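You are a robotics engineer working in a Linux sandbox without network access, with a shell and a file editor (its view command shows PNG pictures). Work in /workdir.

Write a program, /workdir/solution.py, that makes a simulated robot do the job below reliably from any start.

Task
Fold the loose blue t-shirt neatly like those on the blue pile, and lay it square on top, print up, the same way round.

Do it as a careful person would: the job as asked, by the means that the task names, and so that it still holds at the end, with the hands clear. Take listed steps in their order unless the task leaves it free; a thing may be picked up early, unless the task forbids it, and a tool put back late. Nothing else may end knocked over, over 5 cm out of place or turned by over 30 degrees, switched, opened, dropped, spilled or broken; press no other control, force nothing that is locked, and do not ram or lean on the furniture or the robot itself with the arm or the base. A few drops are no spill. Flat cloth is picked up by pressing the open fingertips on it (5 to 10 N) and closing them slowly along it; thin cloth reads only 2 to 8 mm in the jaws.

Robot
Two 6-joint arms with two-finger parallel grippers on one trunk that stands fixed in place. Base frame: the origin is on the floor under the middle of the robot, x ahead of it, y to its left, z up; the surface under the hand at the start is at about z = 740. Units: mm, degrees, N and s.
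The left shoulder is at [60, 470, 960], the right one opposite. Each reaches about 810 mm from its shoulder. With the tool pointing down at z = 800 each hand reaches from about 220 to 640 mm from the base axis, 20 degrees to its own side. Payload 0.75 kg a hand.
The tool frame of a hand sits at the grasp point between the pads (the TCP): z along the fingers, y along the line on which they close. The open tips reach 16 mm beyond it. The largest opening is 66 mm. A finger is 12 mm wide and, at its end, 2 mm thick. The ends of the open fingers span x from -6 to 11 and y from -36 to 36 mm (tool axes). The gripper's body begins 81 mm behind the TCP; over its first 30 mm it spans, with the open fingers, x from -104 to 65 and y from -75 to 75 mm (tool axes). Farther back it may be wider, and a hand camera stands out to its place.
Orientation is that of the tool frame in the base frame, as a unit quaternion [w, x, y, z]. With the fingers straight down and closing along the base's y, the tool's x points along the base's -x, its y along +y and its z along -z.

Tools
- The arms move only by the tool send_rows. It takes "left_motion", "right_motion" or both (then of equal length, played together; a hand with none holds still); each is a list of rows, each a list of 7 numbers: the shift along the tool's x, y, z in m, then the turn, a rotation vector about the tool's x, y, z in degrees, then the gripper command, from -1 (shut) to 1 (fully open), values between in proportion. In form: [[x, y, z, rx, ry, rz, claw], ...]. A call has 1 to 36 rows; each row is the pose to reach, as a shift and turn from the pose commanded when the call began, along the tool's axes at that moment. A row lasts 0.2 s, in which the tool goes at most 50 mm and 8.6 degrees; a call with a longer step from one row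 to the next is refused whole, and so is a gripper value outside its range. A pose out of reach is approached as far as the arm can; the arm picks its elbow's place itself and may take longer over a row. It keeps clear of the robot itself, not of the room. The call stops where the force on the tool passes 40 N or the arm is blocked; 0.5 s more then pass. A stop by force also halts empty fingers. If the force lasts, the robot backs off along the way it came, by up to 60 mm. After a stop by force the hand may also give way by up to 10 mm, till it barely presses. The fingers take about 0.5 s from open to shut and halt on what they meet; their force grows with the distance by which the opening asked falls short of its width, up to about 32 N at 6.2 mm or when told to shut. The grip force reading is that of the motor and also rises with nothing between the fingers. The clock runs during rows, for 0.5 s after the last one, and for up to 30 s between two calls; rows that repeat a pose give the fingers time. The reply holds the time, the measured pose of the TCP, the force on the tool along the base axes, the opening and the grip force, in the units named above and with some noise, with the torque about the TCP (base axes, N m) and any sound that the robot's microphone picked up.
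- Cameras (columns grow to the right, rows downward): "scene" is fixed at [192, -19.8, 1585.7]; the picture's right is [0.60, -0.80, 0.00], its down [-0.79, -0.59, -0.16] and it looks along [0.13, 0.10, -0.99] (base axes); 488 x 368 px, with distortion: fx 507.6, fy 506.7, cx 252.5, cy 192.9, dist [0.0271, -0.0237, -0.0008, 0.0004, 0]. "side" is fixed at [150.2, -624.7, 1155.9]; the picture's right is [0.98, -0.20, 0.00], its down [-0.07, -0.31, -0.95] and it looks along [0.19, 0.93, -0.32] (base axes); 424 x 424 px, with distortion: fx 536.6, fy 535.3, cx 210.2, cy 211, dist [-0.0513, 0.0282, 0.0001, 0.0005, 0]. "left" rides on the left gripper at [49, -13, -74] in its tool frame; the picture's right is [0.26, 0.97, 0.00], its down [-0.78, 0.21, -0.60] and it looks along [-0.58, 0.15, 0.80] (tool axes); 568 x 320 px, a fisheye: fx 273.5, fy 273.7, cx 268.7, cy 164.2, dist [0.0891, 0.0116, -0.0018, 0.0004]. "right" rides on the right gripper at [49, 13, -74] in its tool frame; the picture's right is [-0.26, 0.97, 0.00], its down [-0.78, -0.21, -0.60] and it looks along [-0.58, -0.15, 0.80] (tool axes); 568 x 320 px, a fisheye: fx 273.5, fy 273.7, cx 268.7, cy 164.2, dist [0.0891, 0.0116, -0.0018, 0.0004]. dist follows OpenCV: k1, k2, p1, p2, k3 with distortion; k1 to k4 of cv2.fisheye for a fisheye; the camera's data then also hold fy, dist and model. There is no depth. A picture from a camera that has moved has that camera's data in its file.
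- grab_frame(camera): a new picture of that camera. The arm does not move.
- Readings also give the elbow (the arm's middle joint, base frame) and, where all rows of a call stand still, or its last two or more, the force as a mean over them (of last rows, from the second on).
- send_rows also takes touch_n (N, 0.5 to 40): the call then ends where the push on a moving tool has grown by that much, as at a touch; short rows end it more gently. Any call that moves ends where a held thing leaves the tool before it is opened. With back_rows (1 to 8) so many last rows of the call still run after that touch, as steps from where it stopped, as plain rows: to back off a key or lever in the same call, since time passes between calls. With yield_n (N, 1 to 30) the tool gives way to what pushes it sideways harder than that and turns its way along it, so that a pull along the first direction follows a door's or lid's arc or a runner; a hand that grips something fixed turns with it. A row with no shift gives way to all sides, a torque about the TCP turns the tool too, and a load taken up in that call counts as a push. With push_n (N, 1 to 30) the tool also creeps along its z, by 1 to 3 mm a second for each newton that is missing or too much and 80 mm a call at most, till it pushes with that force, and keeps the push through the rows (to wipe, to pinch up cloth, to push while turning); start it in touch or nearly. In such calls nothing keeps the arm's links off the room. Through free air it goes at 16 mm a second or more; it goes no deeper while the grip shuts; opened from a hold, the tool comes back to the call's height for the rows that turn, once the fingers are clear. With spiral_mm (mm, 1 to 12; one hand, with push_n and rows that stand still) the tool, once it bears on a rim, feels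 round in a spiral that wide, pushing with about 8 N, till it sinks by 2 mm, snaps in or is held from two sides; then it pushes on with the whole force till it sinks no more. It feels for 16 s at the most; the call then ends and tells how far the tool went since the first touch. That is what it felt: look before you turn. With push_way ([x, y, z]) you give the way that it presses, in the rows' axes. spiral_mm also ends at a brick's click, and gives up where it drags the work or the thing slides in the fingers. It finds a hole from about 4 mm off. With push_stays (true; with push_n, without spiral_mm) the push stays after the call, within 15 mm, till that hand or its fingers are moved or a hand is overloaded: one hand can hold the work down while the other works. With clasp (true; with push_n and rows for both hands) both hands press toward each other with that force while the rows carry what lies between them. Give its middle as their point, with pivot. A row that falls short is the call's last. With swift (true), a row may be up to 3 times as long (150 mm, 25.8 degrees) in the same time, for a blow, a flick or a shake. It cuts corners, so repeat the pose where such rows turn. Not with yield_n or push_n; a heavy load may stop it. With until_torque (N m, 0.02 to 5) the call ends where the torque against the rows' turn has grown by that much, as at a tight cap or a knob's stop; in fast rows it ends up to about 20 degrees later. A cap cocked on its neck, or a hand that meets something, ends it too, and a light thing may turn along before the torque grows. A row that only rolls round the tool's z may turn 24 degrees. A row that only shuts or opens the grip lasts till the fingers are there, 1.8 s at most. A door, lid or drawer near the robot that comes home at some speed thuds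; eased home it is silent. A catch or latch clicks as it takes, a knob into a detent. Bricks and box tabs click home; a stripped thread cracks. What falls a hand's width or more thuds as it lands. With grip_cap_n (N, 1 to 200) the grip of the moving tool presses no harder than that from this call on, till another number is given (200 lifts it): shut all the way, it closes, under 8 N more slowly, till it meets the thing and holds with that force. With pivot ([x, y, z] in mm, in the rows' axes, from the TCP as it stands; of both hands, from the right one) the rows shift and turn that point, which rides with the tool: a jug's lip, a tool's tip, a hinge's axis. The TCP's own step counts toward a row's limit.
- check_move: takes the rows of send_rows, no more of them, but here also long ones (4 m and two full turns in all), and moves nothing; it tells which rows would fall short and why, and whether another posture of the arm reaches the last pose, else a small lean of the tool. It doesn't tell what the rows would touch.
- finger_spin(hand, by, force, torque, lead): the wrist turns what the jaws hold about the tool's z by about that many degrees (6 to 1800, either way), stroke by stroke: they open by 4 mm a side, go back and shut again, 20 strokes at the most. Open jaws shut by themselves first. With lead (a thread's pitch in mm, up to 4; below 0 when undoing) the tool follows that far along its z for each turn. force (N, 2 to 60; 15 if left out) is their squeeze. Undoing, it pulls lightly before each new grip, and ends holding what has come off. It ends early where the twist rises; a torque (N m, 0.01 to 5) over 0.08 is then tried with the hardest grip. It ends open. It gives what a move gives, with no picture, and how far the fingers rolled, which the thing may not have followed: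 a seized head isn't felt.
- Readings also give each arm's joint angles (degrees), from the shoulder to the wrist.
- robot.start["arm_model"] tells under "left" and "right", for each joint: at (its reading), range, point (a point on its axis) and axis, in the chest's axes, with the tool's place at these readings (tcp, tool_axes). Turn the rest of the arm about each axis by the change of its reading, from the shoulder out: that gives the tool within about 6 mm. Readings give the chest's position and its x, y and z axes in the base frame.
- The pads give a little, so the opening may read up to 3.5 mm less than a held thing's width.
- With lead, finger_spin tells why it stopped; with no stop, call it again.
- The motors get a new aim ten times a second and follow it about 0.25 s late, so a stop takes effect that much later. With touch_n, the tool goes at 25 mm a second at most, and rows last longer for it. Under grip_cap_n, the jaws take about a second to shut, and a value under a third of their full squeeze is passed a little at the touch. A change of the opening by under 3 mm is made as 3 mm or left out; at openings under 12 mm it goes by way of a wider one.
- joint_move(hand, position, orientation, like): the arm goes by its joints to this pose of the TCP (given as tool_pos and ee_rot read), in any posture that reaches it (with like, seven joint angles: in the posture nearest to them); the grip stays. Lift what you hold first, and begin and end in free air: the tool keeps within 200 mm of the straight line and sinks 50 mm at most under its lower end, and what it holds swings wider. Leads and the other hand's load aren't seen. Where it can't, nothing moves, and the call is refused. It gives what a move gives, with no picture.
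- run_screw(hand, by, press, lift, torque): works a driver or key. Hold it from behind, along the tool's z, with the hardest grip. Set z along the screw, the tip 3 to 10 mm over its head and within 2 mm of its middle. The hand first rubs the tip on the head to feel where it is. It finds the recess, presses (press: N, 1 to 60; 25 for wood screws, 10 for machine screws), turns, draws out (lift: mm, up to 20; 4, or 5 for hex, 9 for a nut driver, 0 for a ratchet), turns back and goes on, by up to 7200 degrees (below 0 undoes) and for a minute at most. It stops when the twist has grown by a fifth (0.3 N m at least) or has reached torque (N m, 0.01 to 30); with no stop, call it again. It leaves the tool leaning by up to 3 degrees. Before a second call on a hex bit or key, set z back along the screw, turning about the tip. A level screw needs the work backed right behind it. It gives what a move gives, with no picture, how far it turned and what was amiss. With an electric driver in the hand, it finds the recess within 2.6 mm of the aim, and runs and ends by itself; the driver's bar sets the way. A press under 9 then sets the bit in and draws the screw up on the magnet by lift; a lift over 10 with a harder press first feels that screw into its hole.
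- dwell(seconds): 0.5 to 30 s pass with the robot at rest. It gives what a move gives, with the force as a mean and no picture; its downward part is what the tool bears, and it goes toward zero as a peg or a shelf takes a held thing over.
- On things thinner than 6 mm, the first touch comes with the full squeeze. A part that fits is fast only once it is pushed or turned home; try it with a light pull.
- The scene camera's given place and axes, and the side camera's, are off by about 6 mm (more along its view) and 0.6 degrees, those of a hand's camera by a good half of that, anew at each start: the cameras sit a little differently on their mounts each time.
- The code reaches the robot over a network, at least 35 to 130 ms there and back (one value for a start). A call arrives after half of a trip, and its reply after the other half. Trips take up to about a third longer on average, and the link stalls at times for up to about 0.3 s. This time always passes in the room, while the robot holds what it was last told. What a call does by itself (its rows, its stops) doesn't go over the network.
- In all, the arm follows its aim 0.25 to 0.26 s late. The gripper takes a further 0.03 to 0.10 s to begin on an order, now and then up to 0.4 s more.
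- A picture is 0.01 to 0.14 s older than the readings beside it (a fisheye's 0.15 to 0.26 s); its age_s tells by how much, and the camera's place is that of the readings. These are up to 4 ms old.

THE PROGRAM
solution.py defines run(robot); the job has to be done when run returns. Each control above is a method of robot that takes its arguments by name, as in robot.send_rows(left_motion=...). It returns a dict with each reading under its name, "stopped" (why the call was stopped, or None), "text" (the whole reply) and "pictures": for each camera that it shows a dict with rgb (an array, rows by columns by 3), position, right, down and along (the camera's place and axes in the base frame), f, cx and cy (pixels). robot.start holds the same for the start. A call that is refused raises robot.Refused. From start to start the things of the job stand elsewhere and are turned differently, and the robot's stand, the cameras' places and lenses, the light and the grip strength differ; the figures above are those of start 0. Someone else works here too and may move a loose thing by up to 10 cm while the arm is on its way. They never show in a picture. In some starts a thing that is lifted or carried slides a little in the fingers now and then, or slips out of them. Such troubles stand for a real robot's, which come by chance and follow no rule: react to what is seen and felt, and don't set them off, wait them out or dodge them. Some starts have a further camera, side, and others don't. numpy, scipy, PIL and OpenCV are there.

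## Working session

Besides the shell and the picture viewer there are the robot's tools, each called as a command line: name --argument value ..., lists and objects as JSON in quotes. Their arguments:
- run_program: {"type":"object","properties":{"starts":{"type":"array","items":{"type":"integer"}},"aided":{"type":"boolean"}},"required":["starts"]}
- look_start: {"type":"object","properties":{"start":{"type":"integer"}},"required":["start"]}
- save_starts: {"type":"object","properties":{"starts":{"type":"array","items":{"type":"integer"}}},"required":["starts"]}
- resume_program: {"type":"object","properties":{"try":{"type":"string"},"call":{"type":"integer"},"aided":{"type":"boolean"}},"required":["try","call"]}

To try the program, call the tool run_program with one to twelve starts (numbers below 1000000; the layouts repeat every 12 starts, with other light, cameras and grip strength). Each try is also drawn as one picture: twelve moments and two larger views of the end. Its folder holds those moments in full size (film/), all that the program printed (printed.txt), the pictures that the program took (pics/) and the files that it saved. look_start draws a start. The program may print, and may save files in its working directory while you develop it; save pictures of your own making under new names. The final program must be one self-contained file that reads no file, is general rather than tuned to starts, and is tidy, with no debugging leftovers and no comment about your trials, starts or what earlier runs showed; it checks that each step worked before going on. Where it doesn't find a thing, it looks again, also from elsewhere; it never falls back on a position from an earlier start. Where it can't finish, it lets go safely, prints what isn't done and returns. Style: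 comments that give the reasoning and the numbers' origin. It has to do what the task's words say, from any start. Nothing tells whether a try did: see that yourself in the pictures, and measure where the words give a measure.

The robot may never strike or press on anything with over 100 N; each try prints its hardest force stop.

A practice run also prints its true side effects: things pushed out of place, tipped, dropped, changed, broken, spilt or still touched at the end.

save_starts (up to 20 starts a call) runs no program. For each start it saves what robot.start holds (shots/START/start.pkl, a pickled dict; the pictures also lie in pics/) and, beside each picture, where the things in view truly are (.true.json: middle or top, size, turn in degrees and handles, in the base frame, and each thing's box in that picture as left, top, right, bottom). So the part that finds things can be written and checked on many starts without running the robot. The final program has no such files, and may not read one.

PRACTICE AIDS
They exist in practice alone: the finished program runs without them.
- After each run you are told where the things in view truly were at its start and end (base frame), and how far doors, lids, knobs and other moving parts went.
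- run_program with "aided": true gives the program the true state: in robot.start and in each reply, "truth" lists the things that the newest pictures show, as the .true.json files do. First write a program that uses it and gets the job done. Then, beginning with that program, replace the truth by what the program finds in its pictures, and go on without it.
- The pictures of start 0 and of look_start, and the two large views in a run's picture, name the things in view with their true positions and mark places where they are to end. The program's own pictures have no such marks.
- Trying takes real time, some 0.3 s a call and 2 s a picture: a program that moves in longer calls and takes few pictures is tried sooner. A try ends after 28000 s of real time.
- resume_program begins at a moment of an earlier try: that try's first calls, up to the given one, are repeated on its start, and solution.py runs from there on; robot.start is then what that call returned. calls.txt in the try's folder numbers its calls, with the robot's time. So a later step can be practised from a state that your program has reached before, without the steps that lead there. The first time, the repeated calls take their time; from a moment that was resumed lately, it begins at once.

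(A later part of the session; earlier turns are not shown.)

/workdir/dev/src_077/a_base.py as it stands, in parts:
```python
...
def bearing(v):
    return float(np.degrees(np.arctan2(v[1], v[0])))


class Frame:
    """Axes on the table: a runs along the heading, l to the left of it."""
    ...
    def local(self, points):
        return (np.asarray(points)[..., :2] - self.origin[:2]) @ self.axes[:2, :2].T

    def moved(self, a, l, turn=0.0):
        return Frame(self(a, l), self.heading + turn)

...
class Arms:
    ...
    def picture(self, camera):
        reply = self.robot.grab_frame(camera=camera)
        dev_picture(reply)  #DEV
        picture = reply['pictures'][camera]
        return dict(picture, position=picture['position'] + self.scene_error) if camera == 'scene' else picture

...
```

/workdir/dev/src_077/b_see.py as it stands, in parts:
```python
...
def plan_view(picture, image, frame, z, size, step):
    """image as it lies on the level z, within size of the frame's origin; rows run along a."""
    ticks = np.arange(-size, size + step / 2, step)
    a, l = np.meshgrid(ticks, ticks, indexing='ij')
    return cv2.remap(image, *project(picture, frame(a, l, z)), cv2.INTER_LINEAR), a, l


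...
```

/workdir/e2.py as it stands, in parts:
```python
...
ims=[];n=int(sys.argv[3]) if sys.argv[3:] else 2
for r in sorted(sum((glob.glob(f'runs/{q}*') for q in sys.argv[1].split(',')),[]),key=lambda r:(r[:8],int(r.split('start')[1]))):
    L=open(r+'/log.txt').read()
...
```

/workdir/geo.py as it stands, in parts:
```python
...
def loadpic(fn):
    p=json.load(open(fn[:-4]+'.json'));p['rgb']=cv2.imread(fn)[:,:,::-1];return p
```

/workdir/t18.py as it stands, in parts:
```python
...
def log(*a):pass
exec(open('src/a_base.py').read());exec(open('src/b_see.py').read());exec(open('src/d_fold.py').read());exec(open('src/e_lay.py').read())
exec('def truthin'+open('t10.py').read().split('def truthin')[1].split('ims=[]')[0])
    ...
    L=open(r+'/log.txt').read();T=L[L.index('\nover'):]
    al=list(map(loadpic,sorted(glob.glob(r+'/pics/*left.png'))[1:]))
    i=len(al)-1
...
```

run_program --starts '[120,121,122,123,124,125,126,127,128,129,130,131]'

```text
start 120: the program ran to its end; ended at 188 s after 127 calls; force stops 0; side effects: none; picture: runs/077_start120/film.png
truly, at the start (base frame, mm): blue t-shirt middle [457.0, -1.0, 742.0], its own corners (two of the hem, then the upper outer ends) [[304.0, -242.0, 742.0], [180.0, 67.0, 742.0], [469.0, 276.0, 743.0], [657.0, -192.0, 743.0]], the middle of its top edge [645.0, 75.0, 742.0], 100% lying open; folded blue t-shirt middle [363.0, 419.0, 792.0], turned -88.0 degrees; folded blue t-shirt middle [376.0, 420.0, 771.0], turned -87.0 degrees; folded blue t-shirt middle [368.0, 423.0, 750.0], turned -90.0 degrees
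truly, at the end (base frame, mm): blue t-shirt middle [364.0, 433.0, 815.0], its own corners (two of the hem, then the upper outer ends) [[445.0, 524.0, 808.0], [471.0, 376.0, 808.0], [390.0, 456.0, 809.0], [355.0, 449.0, 807.0]], the middle of its top edge [469.0, 461.0, 809.0], 27% lying open; folded blue t-shirt middle [362.0, 428.0, 792.0], turned -84.0 degrees; folded blue t-shirt middle [376.0, 420.0, 771.0], turned -87.0 degrees; folded blue t-shirt middle [368.0, 423.0, 750.0], turned -90.0 degrees

start 121: the program ran to its end; ended at 183 s after 126 calls; force stops 0; side effects: none; picture: runs/077_start121/film.png
truly, at the start (base frame, mm): blue t-shirt middle [432.0, 63.0, 742.0], its own corners (two of the hem, then the upper outer ends) [[191.0, -89.0, 742.0], [211.0, 243.0, 742.0], [562.0, 308.0, 743.0], [532.0, -195.0, 743.0]], the middle of its top edge [635.0, 51.0, 742.0], 100% lying open; folded blue t-shirt middle [373.0, 536.0, 792.0], turned -116.0 degrees; folded blue t-shirt middle [379.0, 533.0, 771.0], turned -115.0 degrees; folded blue t-shirt middle [376.0, 541.0, 750.0], turned -117.0 degrees
truly, at the end (base frame, mm): blue t-shirt middle [367.0, 549.0, 816.0], its own corners (two of the hem, then the upper outer ends) [[472.0, 575.0, 817.0], [424.0, 447.0, 808.0], [412.0, 555.0, 813.0], [381.0, 537.0, 807.0]], the middle of its top edge [474.0, 517.0, 804.0], 29% lying open; folded blue t-shirt middle [380.0, 533.0, 771.0], turned -115.0 degrees

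start 122: the program ran to its end; ended at 193 s after 127 calls; force stops 0; side effects: none; picture: runs/077_start122/film.png
truly, at the start (base frame, mm): blue t-shirt middle [458.0, 93.0, 742.0], its own corners (two of the hem, then the upper outer ends) [[243.0, -95.0, 742.0], [212.0, 237.0, 742.0], [549.0, 355.0, 743.0], [596.0, -148.0, 743.0]], the middle of its top edge [660.0, 112.0, 742.0], 100% lying open; folded blue t-shirt middle [398.0, 500.0, 792.0], turned -115.0 degrees; folded blue t-shirt middle [405.0, 496.0, 771.0], turned -113.0 degrees; folded blue t-shirt middle [401.0, 506.0, 750.0], turned -116.0 degrees
truly, at the end (base frame, mm): blue t-shirt middle [401.0, 512.0, 815.0], its own corners (two of the hem, then the upper outer ends) [[502.0, 545.0, 809.0], [464.0, 405.0, 808.0], [453.0, 531.0, 816.0], [431.0, 498.0, 807.0]], the middle of its top edge [502.0, 468.0, 804.0], 27% lying open; folded blue t-shirt middle [400.0, 506.0, 792.0], turned -111.0 degrees; folded blue t-shirt middle [405.0, 496.0, 771.0], turned -113.0 degrees; folded blue t-shirt middle [401.0, 505.0, 750.0], turned -116.0 degrees

start 123: the program ran to its end; ended at 180 s after 128 calls; force stops 0; side effects: none; picture: runs/077_start123/film.png
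truly, at the start (base frame, mm): blue t-shirt middle [438.0, 29.0, 742.0], its own corners (two of the hem, then the upper outer ends) [[197.0, -123.0, 742.0], [217.0, 209.0, 742.0], [569.0, 273.0, 743.0], [537.0, -230.0, 743.0]], the middle of its top edge [641.0, 16.0, 742.0], 100% lying open
truly, at the end (base frame, mm): blue t-shirt middle [365.0, 509.0, 816.0], its own corners (two of the hem, then the upper outer ends) [[482.0, 538.0, 809.0], [426.0, 408.0, 808.0], [403.0, 528.0, 813.0], [362.0, 518.0, 807.0]], the middle of its top edge [460.0, 464.0, 810.0], 26% lying open; folded blue t-shirt middle [379.0, 513.0, 792.0], turned -110.0 degrees; folded blue t-shirt middle [382.0, 501.0, 771.0], turned -113.0 degrees; folded blue t-shirt middle [378.0, 510.0, 750.0], turned -116.0 degrees

start 124: the program ran to its end; ended at 184 s after 128 calls; force stops 0; side effects: none; picture: runs/077_start124/film.png
truly, at the start (base frame, mm): blue t-shirt middle [451.0, 41.0, 742.0], its own corners (two of the hem, then the upper outer ends) [[212.0, -115.0, 742.0], [228.0, 218.0, 742.0], [578.0, 287.0, 743.0], [554.0, -217.0, 743.0]], the middle of its top edge [654.0, 31.0, 742.0], 100% lying open; folded blue t-shirt middle [339.0, 468.0, 792.0], turned -106.0 degrees; folded blue t-shirt middle [347.0, 460.0, 771.0], turned -105.0 degrees; folded blue t-shirt middle [342.0, 469.0, 750.0], turned -108.0 degrees
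truly, at the end (base frame, mm): blue t-shirt middle [328.0, 468.0, 813.0], its own corners (two of the hem, then the upper outer ends) [[441.0, 503.0, 817.0], [384.0, 356.0, 789.0], [372.0, 493.0, 811.0], [368.0, 446.0, 807.0]], the middle of its top edge [430.0, 428.0, 808.0], 29% lying open; folded blue t-shirt middle [347.0, 460.0, 771.0], turned -105.0 degrees

start 125: the program ran to its end; ended at 194 s after 123 calls; force stops 0; side effects: none; picture: runs/077_start125/film.png
truly, at the start (base frame, mm): blue t-shirt middle [446.0, -66.0, 742.0], its own corners (two of the hem, then the upper outer ends) [[228.0, -250.0, 742.0], [202.0, 82.0, 742.0], [540.0, 195.0, 743.0], [580.0, -308.0, 743.0]], the middle of its top edge [648.0, -50.0, 742.0], 100% lying open; folded blue t-shirt middle [394.0, 393.0, 792.0], turned -90.0 degrees; folded blue t-shirt middle [407.0, 392.0, 771.0], turned -89.0 degrees
truly, at the end (base frame, mm): blue t-shirt middle [388.0, 401.0, 816.0], its own corners (two of the hem, then the upper outer ends) [[472.0, 478.0, 808.0], [485.0, 341.0, 808.0], [411.0, 414.0, 807.0], [435.0, 384.0, 816.0]], the middle of its top edge [494.0, 414.0, 808.0], 27% lying open; folded blue t-shirt middle [394.0, 403.0, 792.0], turned -85.0 degrees; folded blue t-shirt middle [407.0, 393.0, 771.0], turned -88.0 degrees; folded blue t-shirt middle [399.0, 396.0, 750.0], turned -91.0 degrees

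start 126: the program ran to its end; ended at 186 s after 122 calls; force stops 0; side effects: none; picture: runs/077_start126/film.png
truly, at the start (base frame, mm): blue t-shirt middle [444.0, -66.0, 742.0], its own corners (two of the hem, then the upper outer ends) [[216.0, -238.0, 742.0], [209.0, 95.0, 742.0], [553.0, 189.0, 743.0], [565.0, -316.0, 743.0]], the middle of its top edge [647.0, -62.0, 742.0], 100% lying open
truly, at the end (base frame, mm): blue t-shirt middle [387.0, 499.0, 815.0], its own corners (two of the hem, then the upper outer ends) [[438.0, 606.0, 808.0], [508.0, 466.0, 809.0], [409.0, 523.0, 807.0], [422.0, 499.0, 815.0]], the middle of its top edge [483.0, 545.0, 817.0], 28% lying open; folded blue t-shirt middle [395.0, 503.0, 792.0], turned -66.0 degrees; folded blue t-shirt middle [409.0, 496.0, 771.0], turned -69.0 degrees; folded blue t-shirt middle [402.0, 501.0, 750.0], turned -72.0 degrees

start 127: the program ran to its end; ended at 187 s after 129 calls; force stops 0; side effects: none; picture: runs/077_start127/film.png
truly, at the start (base frame, mm): blue t-shirt middle [430.0, 40.0, 742.0], its own corners (two of the hem, then the upper outer ends) [[189.0, -111.0, 742.0], [210.0, 221.0, 742.0], [561.0, 285.0, 743.0], [528.0, -219.0, 743.0]], the middle of its top edge [633.0, 28.0, 742.0], 100% lying open; folded blue t-shirt middle [377.0, 409.0, 792.0], turned -80.0 degrees; folded blue t-shirt middle [389.0, 415.0, 771.0], turned -79.0 degrees; folded blue t-shirt middle [382.0, 419.0, 750.0], turned -82.0 degrees
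truly, at the end (base frame, mm): blue t-shirt middle [369.0, 411.0, 815.0], its own corners (two of the hem, then the upper outer ends) [[453.0, 491.0, 809.0], [475.0, 350.0, 809.0], [398.0, 451.0, 813.0], [382.0, 402.0, 807.0]], the middle of its top edge [469.0, 432.0, 814.0], 27% lying open; folded blue t-shirt middle [376.0, 416.0, 792.0], turned -77.0 degrees; folded blue t-shirt middle [389.0, 415.0, 771.0], turned -79.0 degrees; folded blue t-shirt middle [382.0, 419.0, 750.0], turned -82.0 degrees

start 128: the program ran to its end; ended at 174 s after 125 calls; force stops 0; side effects: none; picture: runs/077_start128/film.png
truly, at the start (base frame, mm): blue t-shirt middle [428.0, -39.0, 742.0], its own corners (two of the hem, then the upper outer ends) [[206.0, -217.0, 742.0], [188.0, 115.0, 742.0], [530.0, 219.0, 743.0], [556.0, -285.0, 743.0]], the middle of its top edge [631.0, -28.0, 742.0], 100% lying open; folded blue t-shirt middle [408.0, 385.0, 792.0], turned -68.0 degrees; folded blue t-shirt middle [419.0, 384.0, 771.0], turned -67.0 degrees; folded blue t-shirt middle [411.0, 389.0, 750.0], turned -70.0 degrees
truly, at the end (base frame, mm): blue t-shirt middle [399.0, 402.0, 815.0], its own corners (two of the hem, then the upper outer ends) [[451.0, 505.0, 809.0], [513.0, 382.0, 807.0], [429.0, 442.0, 807.0], [445.0, 425.0, 816.0]], the middle of its top edge [488.0, 459.0, 809.0], 28% lying open; folded blue t-shirt middle [399.0, 401.0, 792.0], turned -59.0 degrees; folded blue t-shirt middle [419.0, 384.0, 771.0], turned -67.0 degrees; folded blue t-shirt middle [411.0, 389.0, 750.0], turned -70.0 degrees

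start 129: the program ran to its end; ended at 191 s after 117 calls; force stops 0; side effects: none; picture: runs/077_start129/film.png
truly, at the start (base frame, mm): blue t-shirt middle [451.0, 53.0, 742.0], its own corners (two of the hem, then the upper outer ends) [[223.0, -119.0, 742.0], [216.0, 214.0, 742.0], [560.0, 308.0, 743.0], [572.0, -197.0, 742.0]], the middle of its top edge [654.0, 57.0, 742.0], 100% lying open; folded blue t-shirt middle [388.0, 442.0, 792.0], turned -79.0 degrees; folded blue t-shirt middle [400.0, 447.0, 771.0], turned -77.0 degrees; folded blue t-shirt middle [393.0, 452.0, 750.0], turned -80.0 degrees
truly, at the end (base frame, mm): blue t-shirt middle [378.0, 455.0, 816.0], its own corners (two of the hem, then the upper outer ends) [[444.0, 556.0, 809.0], [493.0, 415.0, 809.0], [407.0, 489.0, 815.0], [363.0, 469.0, 811.0]], the middle of its top edge [482.0, 489.0, 804.0], 27% lying open; folded blue t-shirt middle [385.0, 451.0, 792.0], turned -74.0 degrees; folded blue t-shirt middle [400.0, 448.0, 771.0], turned -77.0 degrees; folded blue t-shirt middle [393.0, 452.0, 750.0], turned -80.0 degrees

start 130: the program ran to its end; ended at 181 s after 130 calls; force stops 0; side effects: none; picture: runs/077_start130/film.png
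truly, at the start (base frame, mm): blue t-shirt middle [460.0, 68.0, 742.0], its own corners (two of the hem, then the upper outer ends) [[231.0, -102.0, 742.0], [226.0, 231.0, 742.0], [569.0, 321.0, 742.0], [579.0, -183.0, 743.0]], the middle of its top edge [663.0, 71.0, 742.0], 100% lying open; folded blue t-shirt middle [371.0, 412.0, 792.0], turned -70.0 degrees; folded blue t-shirt middle [382.0, 411.0, 771.0], turned -68.0 degrees; folded blue t-shirt middle [374.0, 416.0, 750.0], turned -71.0 degrees
truly, at the end (base frame, mm): blue t-shirt middle [337.0, 415.0, 816.0], its own corners (two of the hem, then the upper outer ends) [[392.0, 498.0, 808.0], [457.0, 397.0, 809.0], [348.0, 452.0, 818.0], [307.0, 439.0, 813.0]], the middle of its top edge [425.0, 471.0, 812.0], 27% lying open; folded blue t-shirt middle [366.0, 421.0, 792.0], turned -64.0 degrees; folded blue t-shirt middle [382.0, 412.0, 771.0], turned -68.0 degrees; folded blue t-shirt middle [374.0, 416.0, 750.0], turned -71.0 degrees
The shirt is not laid square with the pile: the shirt does not lie square on the pile

start 131: the program ran to its end; ended at 180 s after 127 calls; force stops 0; side effects: none; picture: runs/077_start131/film.png
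truly, at the start (base frame, mm): blue t-shirt middle [437.0, 20.0, 742.0], its own corners (two of the hem, then the upper outer ends) [[199.0, -137.0, 742.0], [213.0, 196.0, 742.0], [563.0, 267.0, 743.0], [541.0, -237.0, 743.0]], the middle of its top edge [640.0, 11.0, 742.0], 100% lying open; folded blue t-shirt middle [344.0, 496.0, 792.0], turned -64.0 degrees; folded blue t-shirt middle [354.0, 495.0, 771.0], turned -63.0 degrees
truly, at the end (base frame, mm): blue t-shirt middle [326.0, 500.0, 815.0], its own corners (two of the hem, then the upper outer ends) [[376.0, 593.0, 808.0], [445.0, 473.0, 808.0], [343.0, 552.0, 817.0], [341.0, 517.0, 807.0]], the middle of its top edge [422.0, 556.0, 804.0], 29% lying open; folded blue t-shirt middle [340.0, 503.0, 792.0], turned -60.0 degrees; folded blue t-shirt middle [354.0, 495.0, 771.0], turned -63.0 degrees
```

```bash
cd /workdir && ls runs/077_start130 runs/077_start130/film; cat runs/077_start130/printed.txt; tail -25 runs/077_start130/calls.txt; cat > v1.py <<'E'
# the last two top views of runs (final build), cropped
import glob,cv2,numpy as np,sys
from geo import *
exec(open('src/a_base.py').read());exec(open('src/b_see.py').read())
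ims=[];n=int(sys.argv[3]) if sys.argv[3:] else 2
for r in sorted(sum((glob.glob(f'runs/{q}*') for q in sys.argv[1].split(',')),[]),key=lambda r:(r[:8],int(r.split('start')[1]))):
    ps=[p for p in map(loadpic,sorted(glob.glob(r+'/pics/*left.png'))[1:]) if p['position'][2]>1060 and p['along'][2]<-.9]
    p=ps[-1];h=bearing(np.array(p['right']));
    for p in ps[-n:]:
        F=Frame(p['position'],h-15).moved(-20,0)
        im=np.ascontiguousarray(plan_view(p,np.ascontiguousarray(p['rgb'][:,:,::-1]),F,822,160,1)[0][::-1,::-1])
        cv2.putText(im,r[5:8]+' '+r.split('start')[1],(3,14),0,0.45,(0,255,255),1);im[315:317,10:199]=(0,255,255);ims.append(im)
c=int(sys.argv[2])
while len(ims)%c:ims.append(ims[0]*0)
cv2.imwrite('m.png',np.vstack([np.hstack(ims[i:i+c]) for i in range(0,len(ims),c)]))
E
python v1.py 077 6
```

```text
runs/077_start130:
calls.txt
film
film.png
pics
printed.txt
solution.py

runs/077_start130/film:
00_0s.png
01_14s.png
02_25s.png
03_38s.png
04_49s.png
05_68s.png
06_82s.png
07_90s.png
08_107s.png
09_131s.png
10_147s.png
11_181s.png
The shirt is not laid square with the pile: the shirt does not lie square on the pile
106 146.0 s send_rows
107 147.4 s send_rows
108 147.4 s grab_frame
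109 151.0 s send_rows
110 153.3 s send_rows
111 156.5 s send_rows
112 156.6 s grab_frame
113 159.6 s send_rows
114 159.7 s grab_frame
115 161.3 s send_rows
116 161.3 s grab_frame
117 162.7 s send_rows
118 163.5 s send_rows
119 164.2 s send_rows
120 165.0 s send_rows
121 165.7 s send_rows
122 166.5 s send_rows
123 167.2 s send_rows
124 168.8 s send_rows
125 170.1 s send_rows
126 171.8 s send_rows
127 173.8 s send_rows
128 176.2 s send_rows
129 176.2 s grab_frame
130 181.1 s send_rows
```

View /workdir/m.png

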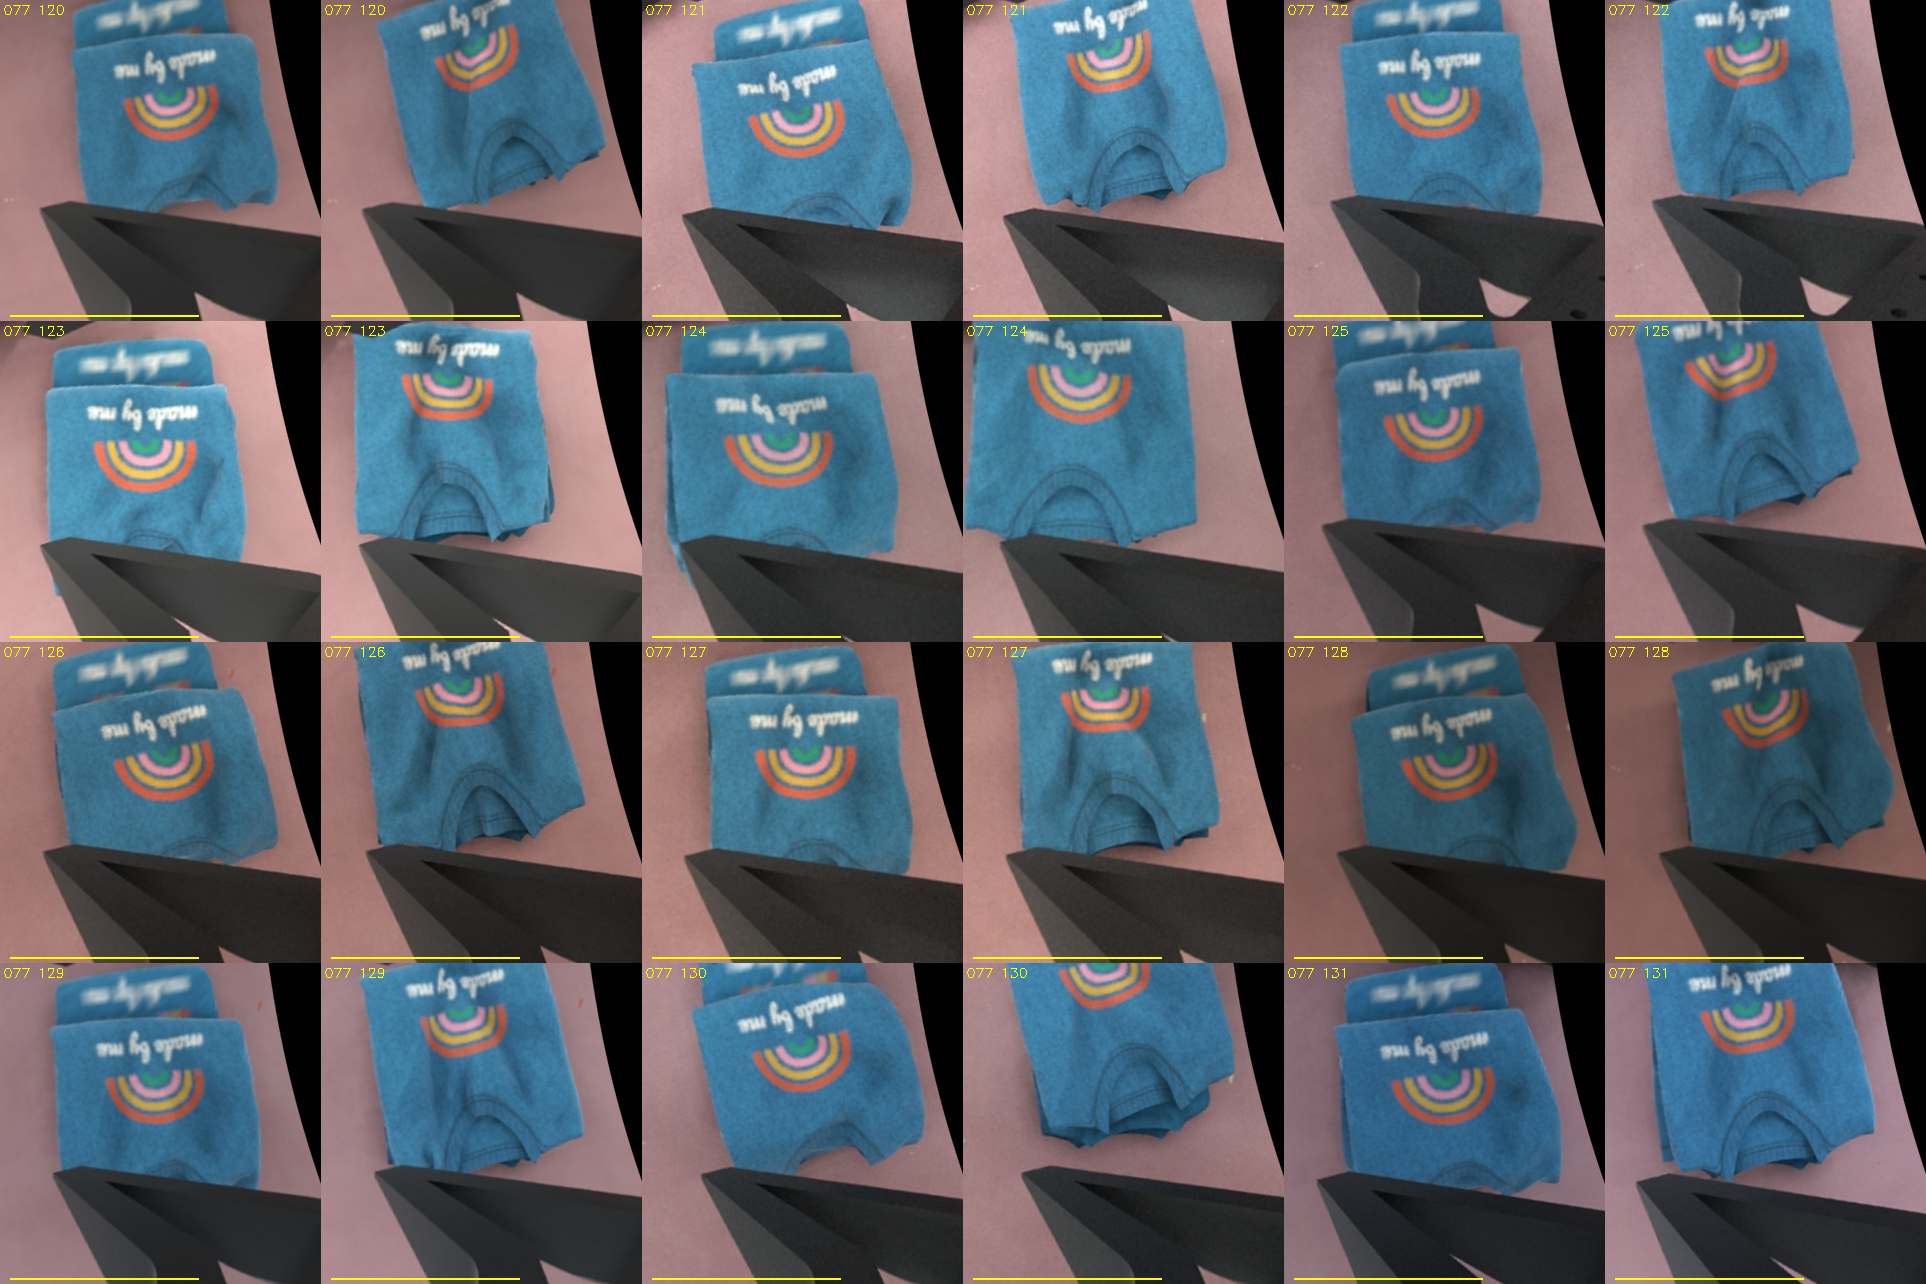

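```bash
cd /workdir && cat > tr.py <<'E'
# start: shirt middle, hem corner x2, neck, top pile shirt (x,y,turned) or None, second (x,y,turned)
import numpy as np,sys
exec(open('src/a_base.py').read())
D={}
for l in open('tr.txt'):
    v=l.split()
    if v and v[0].startswith(sys.argv[1]):D[v[0]]=list(map(float,v[1:]))
for k,v in D.items():
    F=Frame(v[8:10],v[10]+90).moved(-114.5,0)
    m,h1,h2,n=[F.local(np.array(v[i:i+2])) for i in (0,2,4,6)]
    print(k,'middle',(m-(114.5,0)).round(),'hem',h1.round(),h2.round(),'hem mid l',round((h1[1]+h2[1])/2),'neck',n.round())
E
cat > tr.txt <<'E'
077_120 364 433 445 524 471 376 469 461 362 428 -84
077_121 367 549 472 575 424 447 474 517 373 543 -112
077_122 401 512 502 545 464 405 502 468 400 506 -111
077_123 365 509 482 538 426 408 460 464 379 513 -110
077_124 328 468 441 503 384 356 430 428 339 475 -102
077_125 388 401 472 478 485 341 494 414 394 403 -85
077_126 387 499 438 606 508 466 483 545 395 503 -66
077_127 369 411 453 491 475 350 469 432 376 416 -77
077_128 399 402 451 505 513 382 488 459 399 401 -59
077_129 378 455 444 556 493 415 482 489 385 451 -74
077_130 337 415 392 498 457 397 425 471 366 421 -64
077_131 326 500 376 593 445 473 422 556 340 503 -60
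E
python tr.py 077; cat geo.py | head -30; cat runs/077_start130/calls.txt | sed -n 85,112p | tr '\n' ';'; ls runs/077_start130/pics | grep png | tail -22 | tr '\n' ' '
```

```text
077_120 middle [3. 5.] hem [207.  87.] [217. -63.] hem mid l 12 neck [224.  22.]
077_121 middle [-8.  3.] hem [194.  67.] [198. -70.] hem mid l -2 neck [218.  14.]
077_122 middle [-1.  6.] hem [196.  73.] [210. -71.] hem mid l 1 neck [223.   1.]
077_123 middle [-12.  -9.] hem [203.  59.] [195. -83.] hem mid l -12 neck [207. -18.]
077_124 middle [-9. -9.] hem [208.  49.] [ 183. -107.] hem mid l -29 neck [213. -27.]
077_125 middle [-6. -1.] hem [199.  68.] [200. -70.] hem mid l -1 neck [215.   2.]
077_126 middle [-9. -0.] hem [196.  77.] [203. -80.] hem mid l -2 neck [212.   3.]
077_127 middle [-8. -3.] hem [206.  56.] [196. -87.] hem mid l -15 neck [209.  -5.]
077_128 middle [1. 1.] hem [213.  62.] [202. -75.] hem mid l -6 neck [221.   4.]
077_129 middle [-6.  6.] hem [200.  85.] [208. -64.] hem mid l 10 neck [218.  10.]
077_130 middle [-29.   7.] hem [172.  58.] [186. -61.] hem mid l -2 neck [189.  19.]
077_131 middle [-14.   4.] hem [191.  60.] [190. -78.] hem mid l -9 neck [212.   5.]
import numpy as np,cv2,pickle,json
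def project(p,P):
    P=np.asarray(P,float);d=P-np.asarray(p['position'])
    x=d@np.asarray(p['right']);y=d@np.asarray(p['down']);z=d@np.asarray(p['along'])
    k=np.asarray(p.get('dist',[0]*5),float)
    if p.get('model')=='fisheye':
        r=np.hypot(x,y)+1e-9;t=np.arctan2(r,z);t2=t*t
        td=t*(1+t2*(k[0]+t2*(k[1]+t2*(k[2]+t2*k[3]))));a,b=x/r*td,y/r*td;ok=t<1.35
    else:
        ok=z>1;z=np.where(ok,z,1);x=x/z;y=y/z;r2=x*x+y*y;ok&=r2<1.2
        s=1+r2*(k[0]+r2*(k[1]+r2*k[4]))
        a=x*s+2*k[2]*x*y+k[3]*(r2+2*x*x);b=y*s+k[2]*(r2+2*y*y)+2*k[3]*x*y
    return np.where(ok,p['cx']+p['f']*a,-1e4),np.where(ok,p['cy']+p.get('fy',p['f'])*b,-1e4)
def top(p,z=742,xr=(50,850),yr=(-500,750),s=1.0):
    xs=np.arange(xr[1],xr[0],-s);ys=np.arange(yr[1],yr[0],-s)
    Y,X=np.meshgrid(ys,xs);u,v=project(p,np.stack([X,Y,np.full_like(X,z)],-1))
    return cv2.remap(np.ascontiguousarray(p['rgb'][:,:,::-1]),u.astype('f4'),v.astype('f4'),cv2.INTER_CUBIC)
def grid(im,xr=(50,850),yr=(-500,750),s=1.0,step=100):
    for x in range(-1000,1000,step):
        if xr[0]<x<xr[1]:
            r=int((xr[1]-x)/s);im[r,::4]=255;cv2.putText(im,str(x),(0,r),0,0.4,(0,255,255),1)
    for y in range(-1000,1000,step):
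        if yr[0]<y<yr[1]:
            c=int((yr[1]-y)/s);im[::4,c]=255;cv2.putText(im,str(y),(c,10),0,0.4,(0,255,255),1)
    return im
def start(i): return pickle.load(open(f'/workdir/shots/{i}/start.pkl','rb'))
def loadpic(fn):
    p=json.load(open(fn[:-4]+'.json'));p['rgb']=cv2.imread(fn)[:,:,::-1];return p
85 117.0 s send_rows;86 122.3 s send_rows;87 124.7 s send_rows;88 128.0 s send_rows;89 130.7 s send_rows;90 130.8 s grab_frame;91 133.9 s send_rows;92 134.0 s grab_frame;93 134.8 s send_rows;94 134.8 s grab_frame;95 135.6 s send_rows;96 135.7 s grab_frame;97 137.0 s send_rows;98 137.1 s grab_frame;99 138.1 s send_rows;100 140.6 s send_rows;101 140.7 s grab_frame;102 142.3 s send_rows;103 142.3 s grab_frame;104 143.7 s send_rows;105 144.5 s send_rows;106 146.0 s send_rows;107 147.4 s send_rows;108 147.4 s grab_frame;109 151.0 s send_rows;110 153.3 s send_rows;111 156.5 s send_rows;112 156.6 s grab_frame;074_left.png 075_right.png 076_scene.png 078_scene.png 083_scene.png 085_left.png 088_left.png 090_scene.png 092_left.png 097_scene.png 105_scene.png 107_left.png 109_left.png 111_left.png 113_left.png 117_left.png 119_left.png 125_scene.png 130_left.png 132_left.png 134_left.png 149_left.png 
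```

View /workdir/runs/077_start130/film.png

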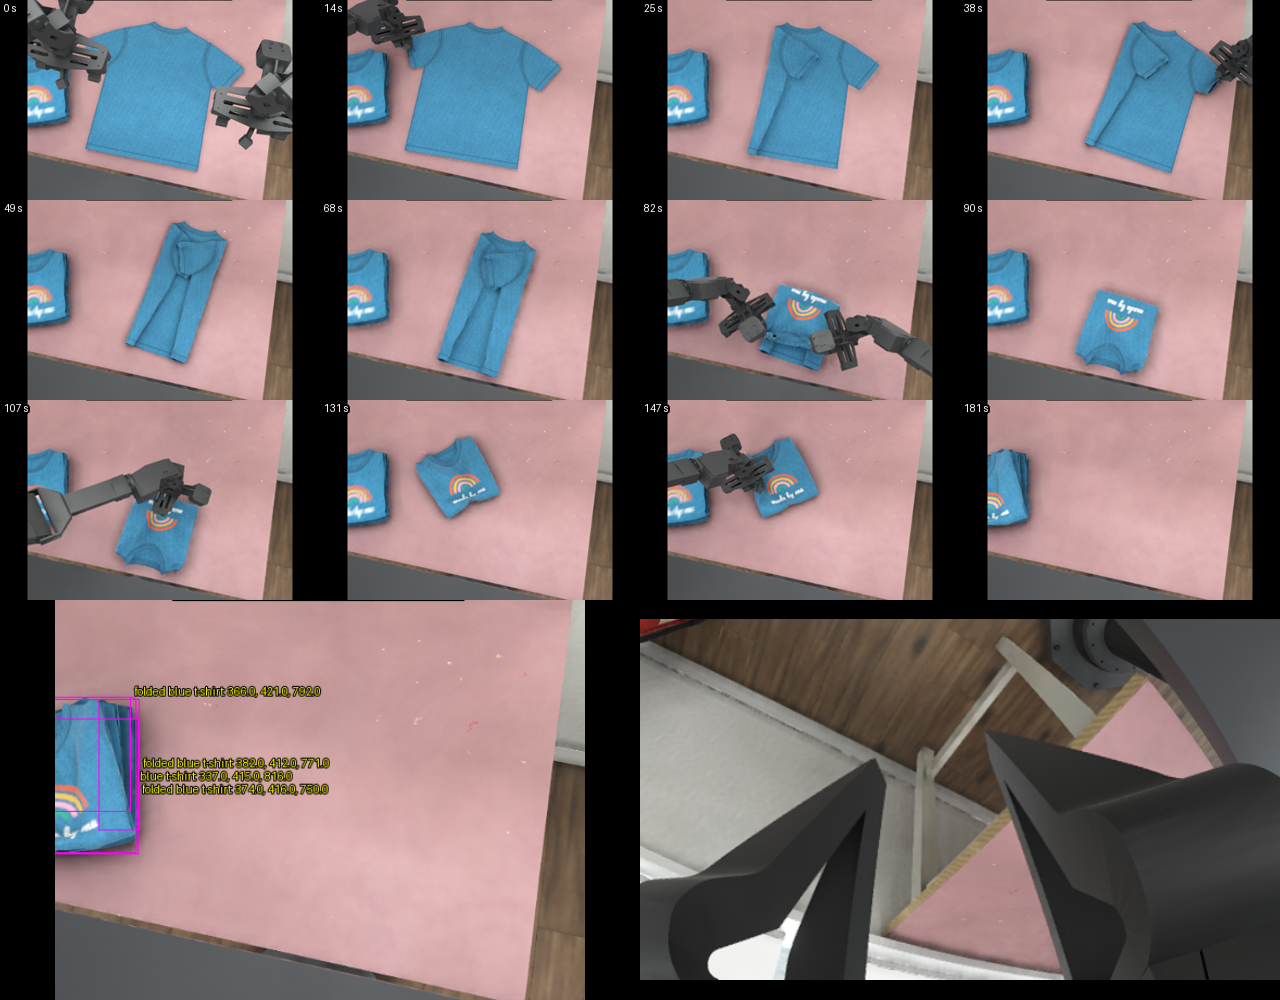

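```bash
cd /workdir && cat > v2.py <<'E'
import glob,cv2,numpy as np,sys
from geo import *
ims=[]
for r in sys.argv[1:]:
    fs=sorted(glob.glob('runs/%s/pics/*left.png'%r))
    ps=[(f,loadpic(f)) for f in fs[1:]]
    k=[i for i,(f,p) in enumerate(ps) if p['position'][2]>1060 and p['along'][2]<-.9]
    for f,p in ps[k[-2]:]:
        im=np.ascontiguousarray(p['rgb'][:,:,::-1]);cv2.putText(im,f[5:],(3,14),0,0.45,(0,255,255),1);ims.append(im)
c=3
while len(ims)%c:ims.append(ims[0]*0)
cv2.imwrite('m.png',np.vstack([np.hstack(ims[i:i+c]) for i in range(0,len(ims),c)]))
E
python v2.py 077_start130 077_start124; for s in 120 121 122 123 124 125 126 127 128 129 130 131; do echo $s $(awk '{print $4}' runs/077_start$s/calls.txt | tail -24 | sed 's/send_rows/s/;s/grab_frame/G/' | tr -d '\n'); done
```

```text
120 ssGsssGsGsGsssssssssssGs
121 sssGsssGsGsGssssssssssGs
122 sGsssGsGsGssssssssssssGs
123 sGsssGsGsGssssssssssssGs
124 GsGsGsssssssssssssssssGs
125 ssGsssGsGsGsssssssssssGs
126 ssGsssGsGsGsssssssssssGs
127 ssGsssGsGsGsssssssssssGs
128 ssGsssGsGsGsssssssssssGs
129 sGsssGsGsGssssssssssssGs
130 sGsssGsGsGssssssssssssGs
131 ssGsssGsGsGsssssssssssGs
```

View /workdir/m.png

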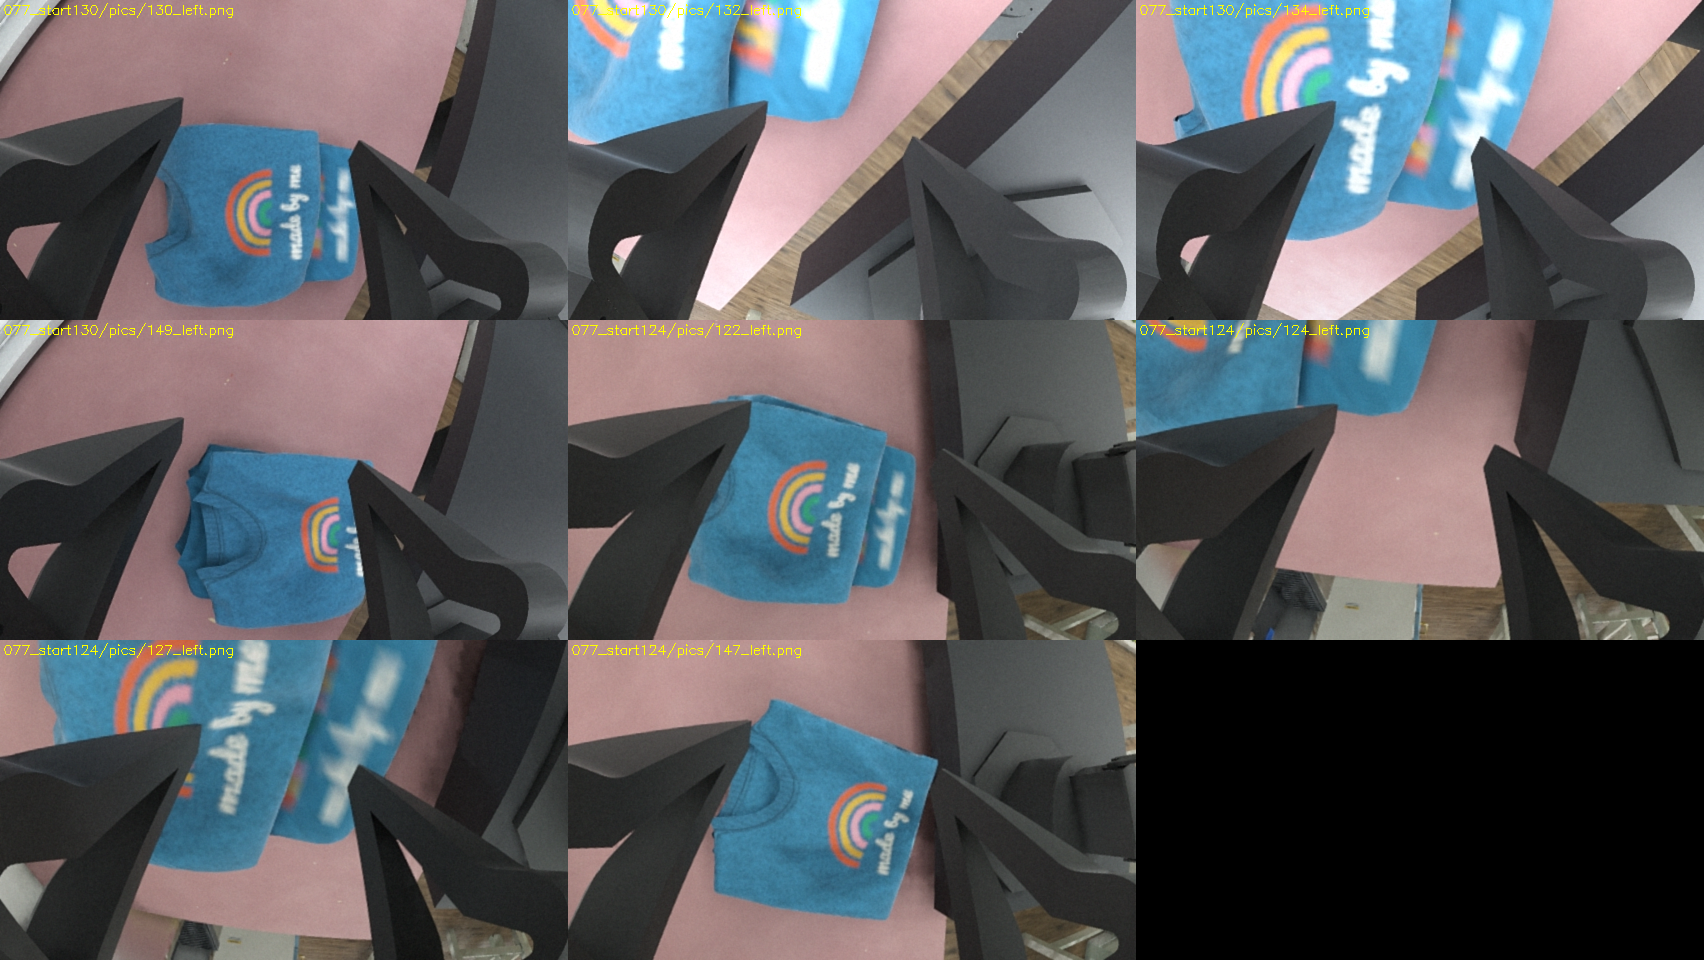

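```bash
cd /workdir && python t12.py 074,075,076; sed -n 19,60p src/dev.py; head -12 t10.py; tail -22 runs/076_start64/log.txt; ls src; sed -n '/^def view_pile/,$p' src/e_lay.py; sed -n '/^def run/,$p' src/f_run.py
```

```text
074_start39  [ 65   7 257   8] [  1  -5 193  -5] [('-5', '-58.', '-12.')] ['[58. 10.] -4.0']
074_start43  [ 86  15 257  32] [ 14   2 212  18] [('-30', '-68.', '-18.')] ['[66. 15.] 5.0']
074_start44  [ 57  -1 251  14] [  3  -9 202   4] [('-10', '-43.', '-6.')] ['[43.  8.] -1.0']
074_start45  [ 69   7 250  -1] [ -3  -8 186 -12] [('-15', '-59.', '-12.')] ['[59. 16.] -2.0']
074_start52  [ 70 -12 256   7] [ -3  -4 191 -17] [('-5', '-68.', '6.')] ['[67. -6.] 5.0']
074_start54  [ 72  12 258  -4] [  1  -9 200  -2] [('-10', '-63.', '-18.')] ['[64. 20.] -6.0']
075_start46  [ 76  -7 263   3] [ -1  -2 193   8] [('-10', '-76.', '0.')] ['[75. -4.] 7']
075_start47  [ 60  13 251   2] [  9   5 207   4] [('-15', '-50.', '-12.')] ['[50. 14.] -2']
075_start49  [ 58   2 254 -16] [ 16   0 213   2] [('35', '-50.', '6.')] ['[46. -3.] -7']
075_start50  [ 58   4 257  -1] [  6  -4 202  11] [('5', '-51.', '0.')] ['[51.  0.] -1']
075_start53  [ 62  -6 250  -6] [  5  -8 197  -1] [('10', '-59.', '6.')] ['[59. -5.] -2']
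075_start56  [ 71 -10 258  15] [ 17   5 208  14] [('5', '-49.', '12.')] ['[ 49. -11.] 5']
075_start57  [ 59   2 252   2] [  6  -4 202  -8] [('-15', '-49.', '-6.')] ['[49.  5.] 2']
075_start72  [ 66  17 257 -17] [ 10   0 204   8] [('10', '-59.', '-6.')] ['[58. 11.] -8']
076_start51  [ 71   2 261   2] [  8  -1 209 -10] [('-5', '-66.', '0.')] ['[66. -0.] 2']
076_start55  [ 74  11 260  -2] [ 12  -1 213  15] [('0', '-58.', '-6.')] ['[58.  9.] -4']
076_start58  [ 57  10 250   8] [  0  -4 198   0] [('-10', '-51.', '-12.')] ['[52. 12.] -3']
076_start59  [ 68   5 259  -8] [  8  -1 202 -15] [('0', '-54.', '-6.')] ['[54.  9.] -3']
076_start64  [ 59   1 252  -2] [  5  -3 203 -22] [('-10', '-53.', '-6.')] ['[53.  4.] 0']
076_start66  [ 72   7 259  10] [ 13  -8 210  -4] [('-15', '-59.', '-12.')] ['[59. 10.] 0']
[ 66.   4. 256.   2.   6.  -3. 202.  -1.] [ 8.  8.  4. 11.  6.  4.  7. 11.]
MARK=[None]
def freeze(o):
    if isinstance(o,Frame):return ('F',o.origin[:2].tolist(),o.heading)
    if isinstance(o,Spot):return ('S',freeze(o.__dict__))
    if isinstance(o,Rot):return ('R',o.as_quat().tolist())
    if isinstance(o,np.ndarray):return ('A',o.tolist())
    if isinstance(o,dict):return ('D',{k:freeze(v) for k,v in o.items()})
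    if isinstance(o,(list,tuple)):return ('L',[freeze(v) for v in o])
    return ('V',o.item() if isinstance(o,np.generic) else o)
def thaw(t):
    k,v=t[:2]
    if k=='F':return Frame(v,t[2])
    if k=='S':s=Spot.__new__(Spot);s.__dict__.update(thaw(v));return s
    return {'R':lambda:Rot.from_quat(v),'A':lambda:np.array(v),'D':lambda:{a:thaw(b) for a,b in v.items()},'L':lambda:[thaw(b) for b in v],'V':lambda:v}[k]()
CALLS=[0]
def count(robot):
    class W:
        start=robot.start;Refused=robot.Refused
        def __getattr__(s,n):CALLS[0]+=1;return getattr(robot,n)
    return W()
def check(name,arms,*args):
    open('ck_%s.txt'%name,'w').write(repr(freeze([name,CALLS[0],arms.goal,arms.scene_error,args,TRUTH])));log('CHECK',name,CALLS[0])
import glob,cv2,numpy as np,re,sys,ast
from geo import *
def log(*a):pass
exec(open('src/a_base.py').read());exec(open('src/b_see.py').read());exec(open('src/e_lay.py').read())
PILE=mirrored([(0,60),(4,78),(14,84),(25,86),(196,91),(208,68),(219,52),(209,25),(206,0)]);RIM=PILE_TOP-8
def near_end(picture,frame):
    frame,fit=match(picture,PILE,frame,(15,0),130,45,range(-14,15,2),1.5,RIM,focus=50)
    for _ in range(2):
        rim=silhouette(picture,PILE,frame,RIM)
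        end=rim[(abs(rim[:,1])<60)&(rim[:,0]<30)]
        slope,a=np.polyfit(end[:,1],end[:,0],1)
        w=[side_at(rim,s,a+22,8) for s in (1,-1)]
PILE over [340.0, 478.0, 792.0] -13.0
TRUTH over {'corners': [[451, 348, 803], [496, 542, 814], [312, 586, 811], [260, 396, 812]], 'top_z': 846, 'own_corners': [[477, 504, 794], [438, 376, 780], [416, 483, 816], [394, 486, 807]], 'neck': [471, 448, 779]}
rainbow 1.01 (array([114.,  14.]), -2.0)
  print [53.  6.] -2.0
over [  5. -10.   0.] -2 0.96 lies [53.  4.] 0
draw -10 [-53.  -6.   0.]
  look left [ 6. -1.] 2 0.98 lag [ 2. -2.  1.] tilt 0.0 az 90.0 rise 0
  look left [-7.  2.] 2 0.93 lag [ 3. -1.  4.] tilt 0.0 az 90.0 rise 0
down t 162.1 | l [272. 474. 794.] e[ 4. -4.  4.] F[-8.  2. 28.] w54.4
  miss left [1. 2.]
shut t 165.6 | l [272. 474. 795.] e[15. -6.  9.] F[ 2. -4. 22.] w5.0
drawn t 167.4 | l [231. 476. 812.] e[ 3. -4. -0.] F[ 8. -1. -3.] w3.2
SHORT ["left hand out of reach, approached as far as the arm can: row 3 (row 3: the arm would meet the robot's body; short by 5.0 mm and 0.0 degrees)"] {'left': (array([210., 482., 867.]), np.float64(0.0))}
SHORT ["left hand out of reach, approached as far as the arm can: row 1 (row 1: the arm would meet the robot's body; short by 7.0 mm and 0.0 degrees)"] {'left': (array([210., 482., 867.]), np.float64(0.0))}
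SHORT ["left hand out of reach, approached as far as the arm can: row 1 (row 1: the arm would meet the robot's body; short by 25.0 mm and 0.0 degrees)"] {'left': (array([210., 482., 867.]), np.float64(0.0))}
SHORT ["left hand out of reach, approached as far as the arm can: row 1 (row 1: the arm would meet the robot's body; short by 32.0 mm and 0.0 degrees)"] {'left': (array([210., 482., 867.]), np.float64(0.0))}
rainbow 0.86 (array([58.,  4.]), -10.0)
  print [-3.  6.] -10.0
lies [-3. -2.] -3 [ 3. 13. 15.  9.]
MARK end 18
PILE end [341.0, 478.0, 792.0] -13.0
TRUTH end {'corners': [[390, 346, 788], [455, 527, 805], [265, 591, 810], [203, 409, 812]], 'top_z': 842, 'own_corners': [[438, 501, 808], [396, 367, 806], [366, 482, 817], [347, 485, 807]], 'neck': [432, 437, 811]}
a_base.py
b_see.py
c_grip.py
d_fold.py
dev.py
e_lay.py
f_run.py
p1.py
rs.py
x1.py
x2.py
x3.py
x4.py
x5.py
x6.py
x7.py
x8.py
x9.py
def view_pile(arms, pile, mark):
    """Where the pile is in pictures from above it, by its near end, which is bare; and how the shirt lies on it."""
    picture = look_down(arms, pile(150, 12), pile.heading)
    truth('over')  #DEV
    seen, fit = match(picture, PILE, pile, (15, 0), 130, 45, range(-14, 15, 2), 1.5, PILE_RIM, focus=50)
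    # The shirt on top draws that fit aside, so the bare end's own edges settle it.
    for _ in range(2):
        rim = silhouette(picture, PILE, seen, PILE_RIM)
        end = rim[(abs(rim[:, 1]) < 60) & (rim[:, 0] < 30)]
        right, left = line_through(end[:, 1], end[:, 0], (-60, 60), np.zeros(2))
        aside = (side_at(rim, 1, 22, 8) - side_at(rim, -1, 22, 8)) / 2
        seen = seen.moved((left + right) / 2, aside, bearing((120, right - left)))
    lies = on_pile(picture, seen, mark)
    log('over', (seen(20, 0) - pile(20, 0)).round(), round(seen.heading - pile.heading), round(fit, 2), 'lies', lies.origin[:2].round(), round(lies.heading))  #DEV
    if fit < 0.7 or abs(lies(BALANCE, 0)[1]) > 60:
        raise Trouble('the shirt did not get onto the pile')
    return seen, lies


def draw_fold(arms, pile, lies):
    """Draws the shirt by its fold toward the pile's."""
    l, pull = best_draw(lies)
    log('draw', l, pull.round())  #DEV
    # In this posture the hand finds its own frame of the pile, from the near left corner.
    grip = Spot('left', PILE, pile, (4, 80), 90, 54, 0, PILE_TOP + 12, PILE_RIM, thick=20, roll=4)
    grip.at = np.array([0, 60.0])
    sight(arms, grip, (90, 50, 24))
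    # The jaws straddle the fold. The towed side lies thicker, which puts the middle of the drag 6 mm to the left.
    grip.edge, grip.straight, grip.at = np.array([0, 45.0]), True, lies(-1, l + 6)[:2]
    pinch(arms, [grip], within=7)
    # Shutting the jaws has drawn the fold 8 mm already.
    way = grip.got + np.linspace(0, pull[:2] + (8, 0), 6)
    arms.play({'left': [pose('left', grip.frame(a, l, grip.top + grip.rise + 14), grip.rot) for a, l in way]})
    show(arms, 'drawn', ['left'])  #DEV
    let_go(arms, ['left'], 40, 55, away={'left': -22 * pile.axes[0]})


def draw_square(arms, pile, mark):
    """Draws the shirt back until it lies square on the pile."""
    seen, lies = persist(arms, view_pile, pile, mark)
    for _ in range(3):
        if lies.origin[0] < 16:     # with less of the pile bare, the outer finger has nothing to stand on
            break
        try:
            draw_fold(arms, Frame(pile(20, 0), seen.heading).moved(-20, 0), lies)
        except Trouble:
            log('TROUBLE', __import__('sys').exc_info()[1])  #DEV
            arms.clear()
        lies = on_pile(look_down(arms, pile(150, 12), pile.heading), seen, mark)
        log('lies', lies.origin[:2].round(), round(lies.heading), misfit(lies).round())  #DEV
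    truth('end')  #DEV
    # Its edges are to lie within 25 mm of the pile's.
    if np.abs(lies(*FOLDED.T)[:, :2] - FOLDED).max() > 25:
        raise Trouble('the shirt does not lie square on the pile')
def run(robot):
    arms = Arms(robot)
    undone = 'folded and laid on the pile'
    try:
        arms.park()
        side, frame, lies = persist(arms, fold_first_side)
        frame = persist(arms, fold_second_side, side, frame, lies)
        frame = persist(arms, fold_in_half, frame)
        frame, mark = persist(arms, find_mark, frame)
        undone = 'laid on the pile'
        pile = persist(arms, find_pile)
        frame = persist(arms, turn_round, frame, pile)
        pile = persist(arms, tow_onto, frame, pile)
        undone = 'laid square with the pile'
        draw_square(arms, pile, mark)
    except (Trouble, robot.Refused) as trouble:
        print(f'The shirt is not {undone}: {trouble}')
    try:
        arms.clear()
    except (Trouble, robot.Refused) as trouble:
        print(f'The hands are not parked: {trouble}')
```

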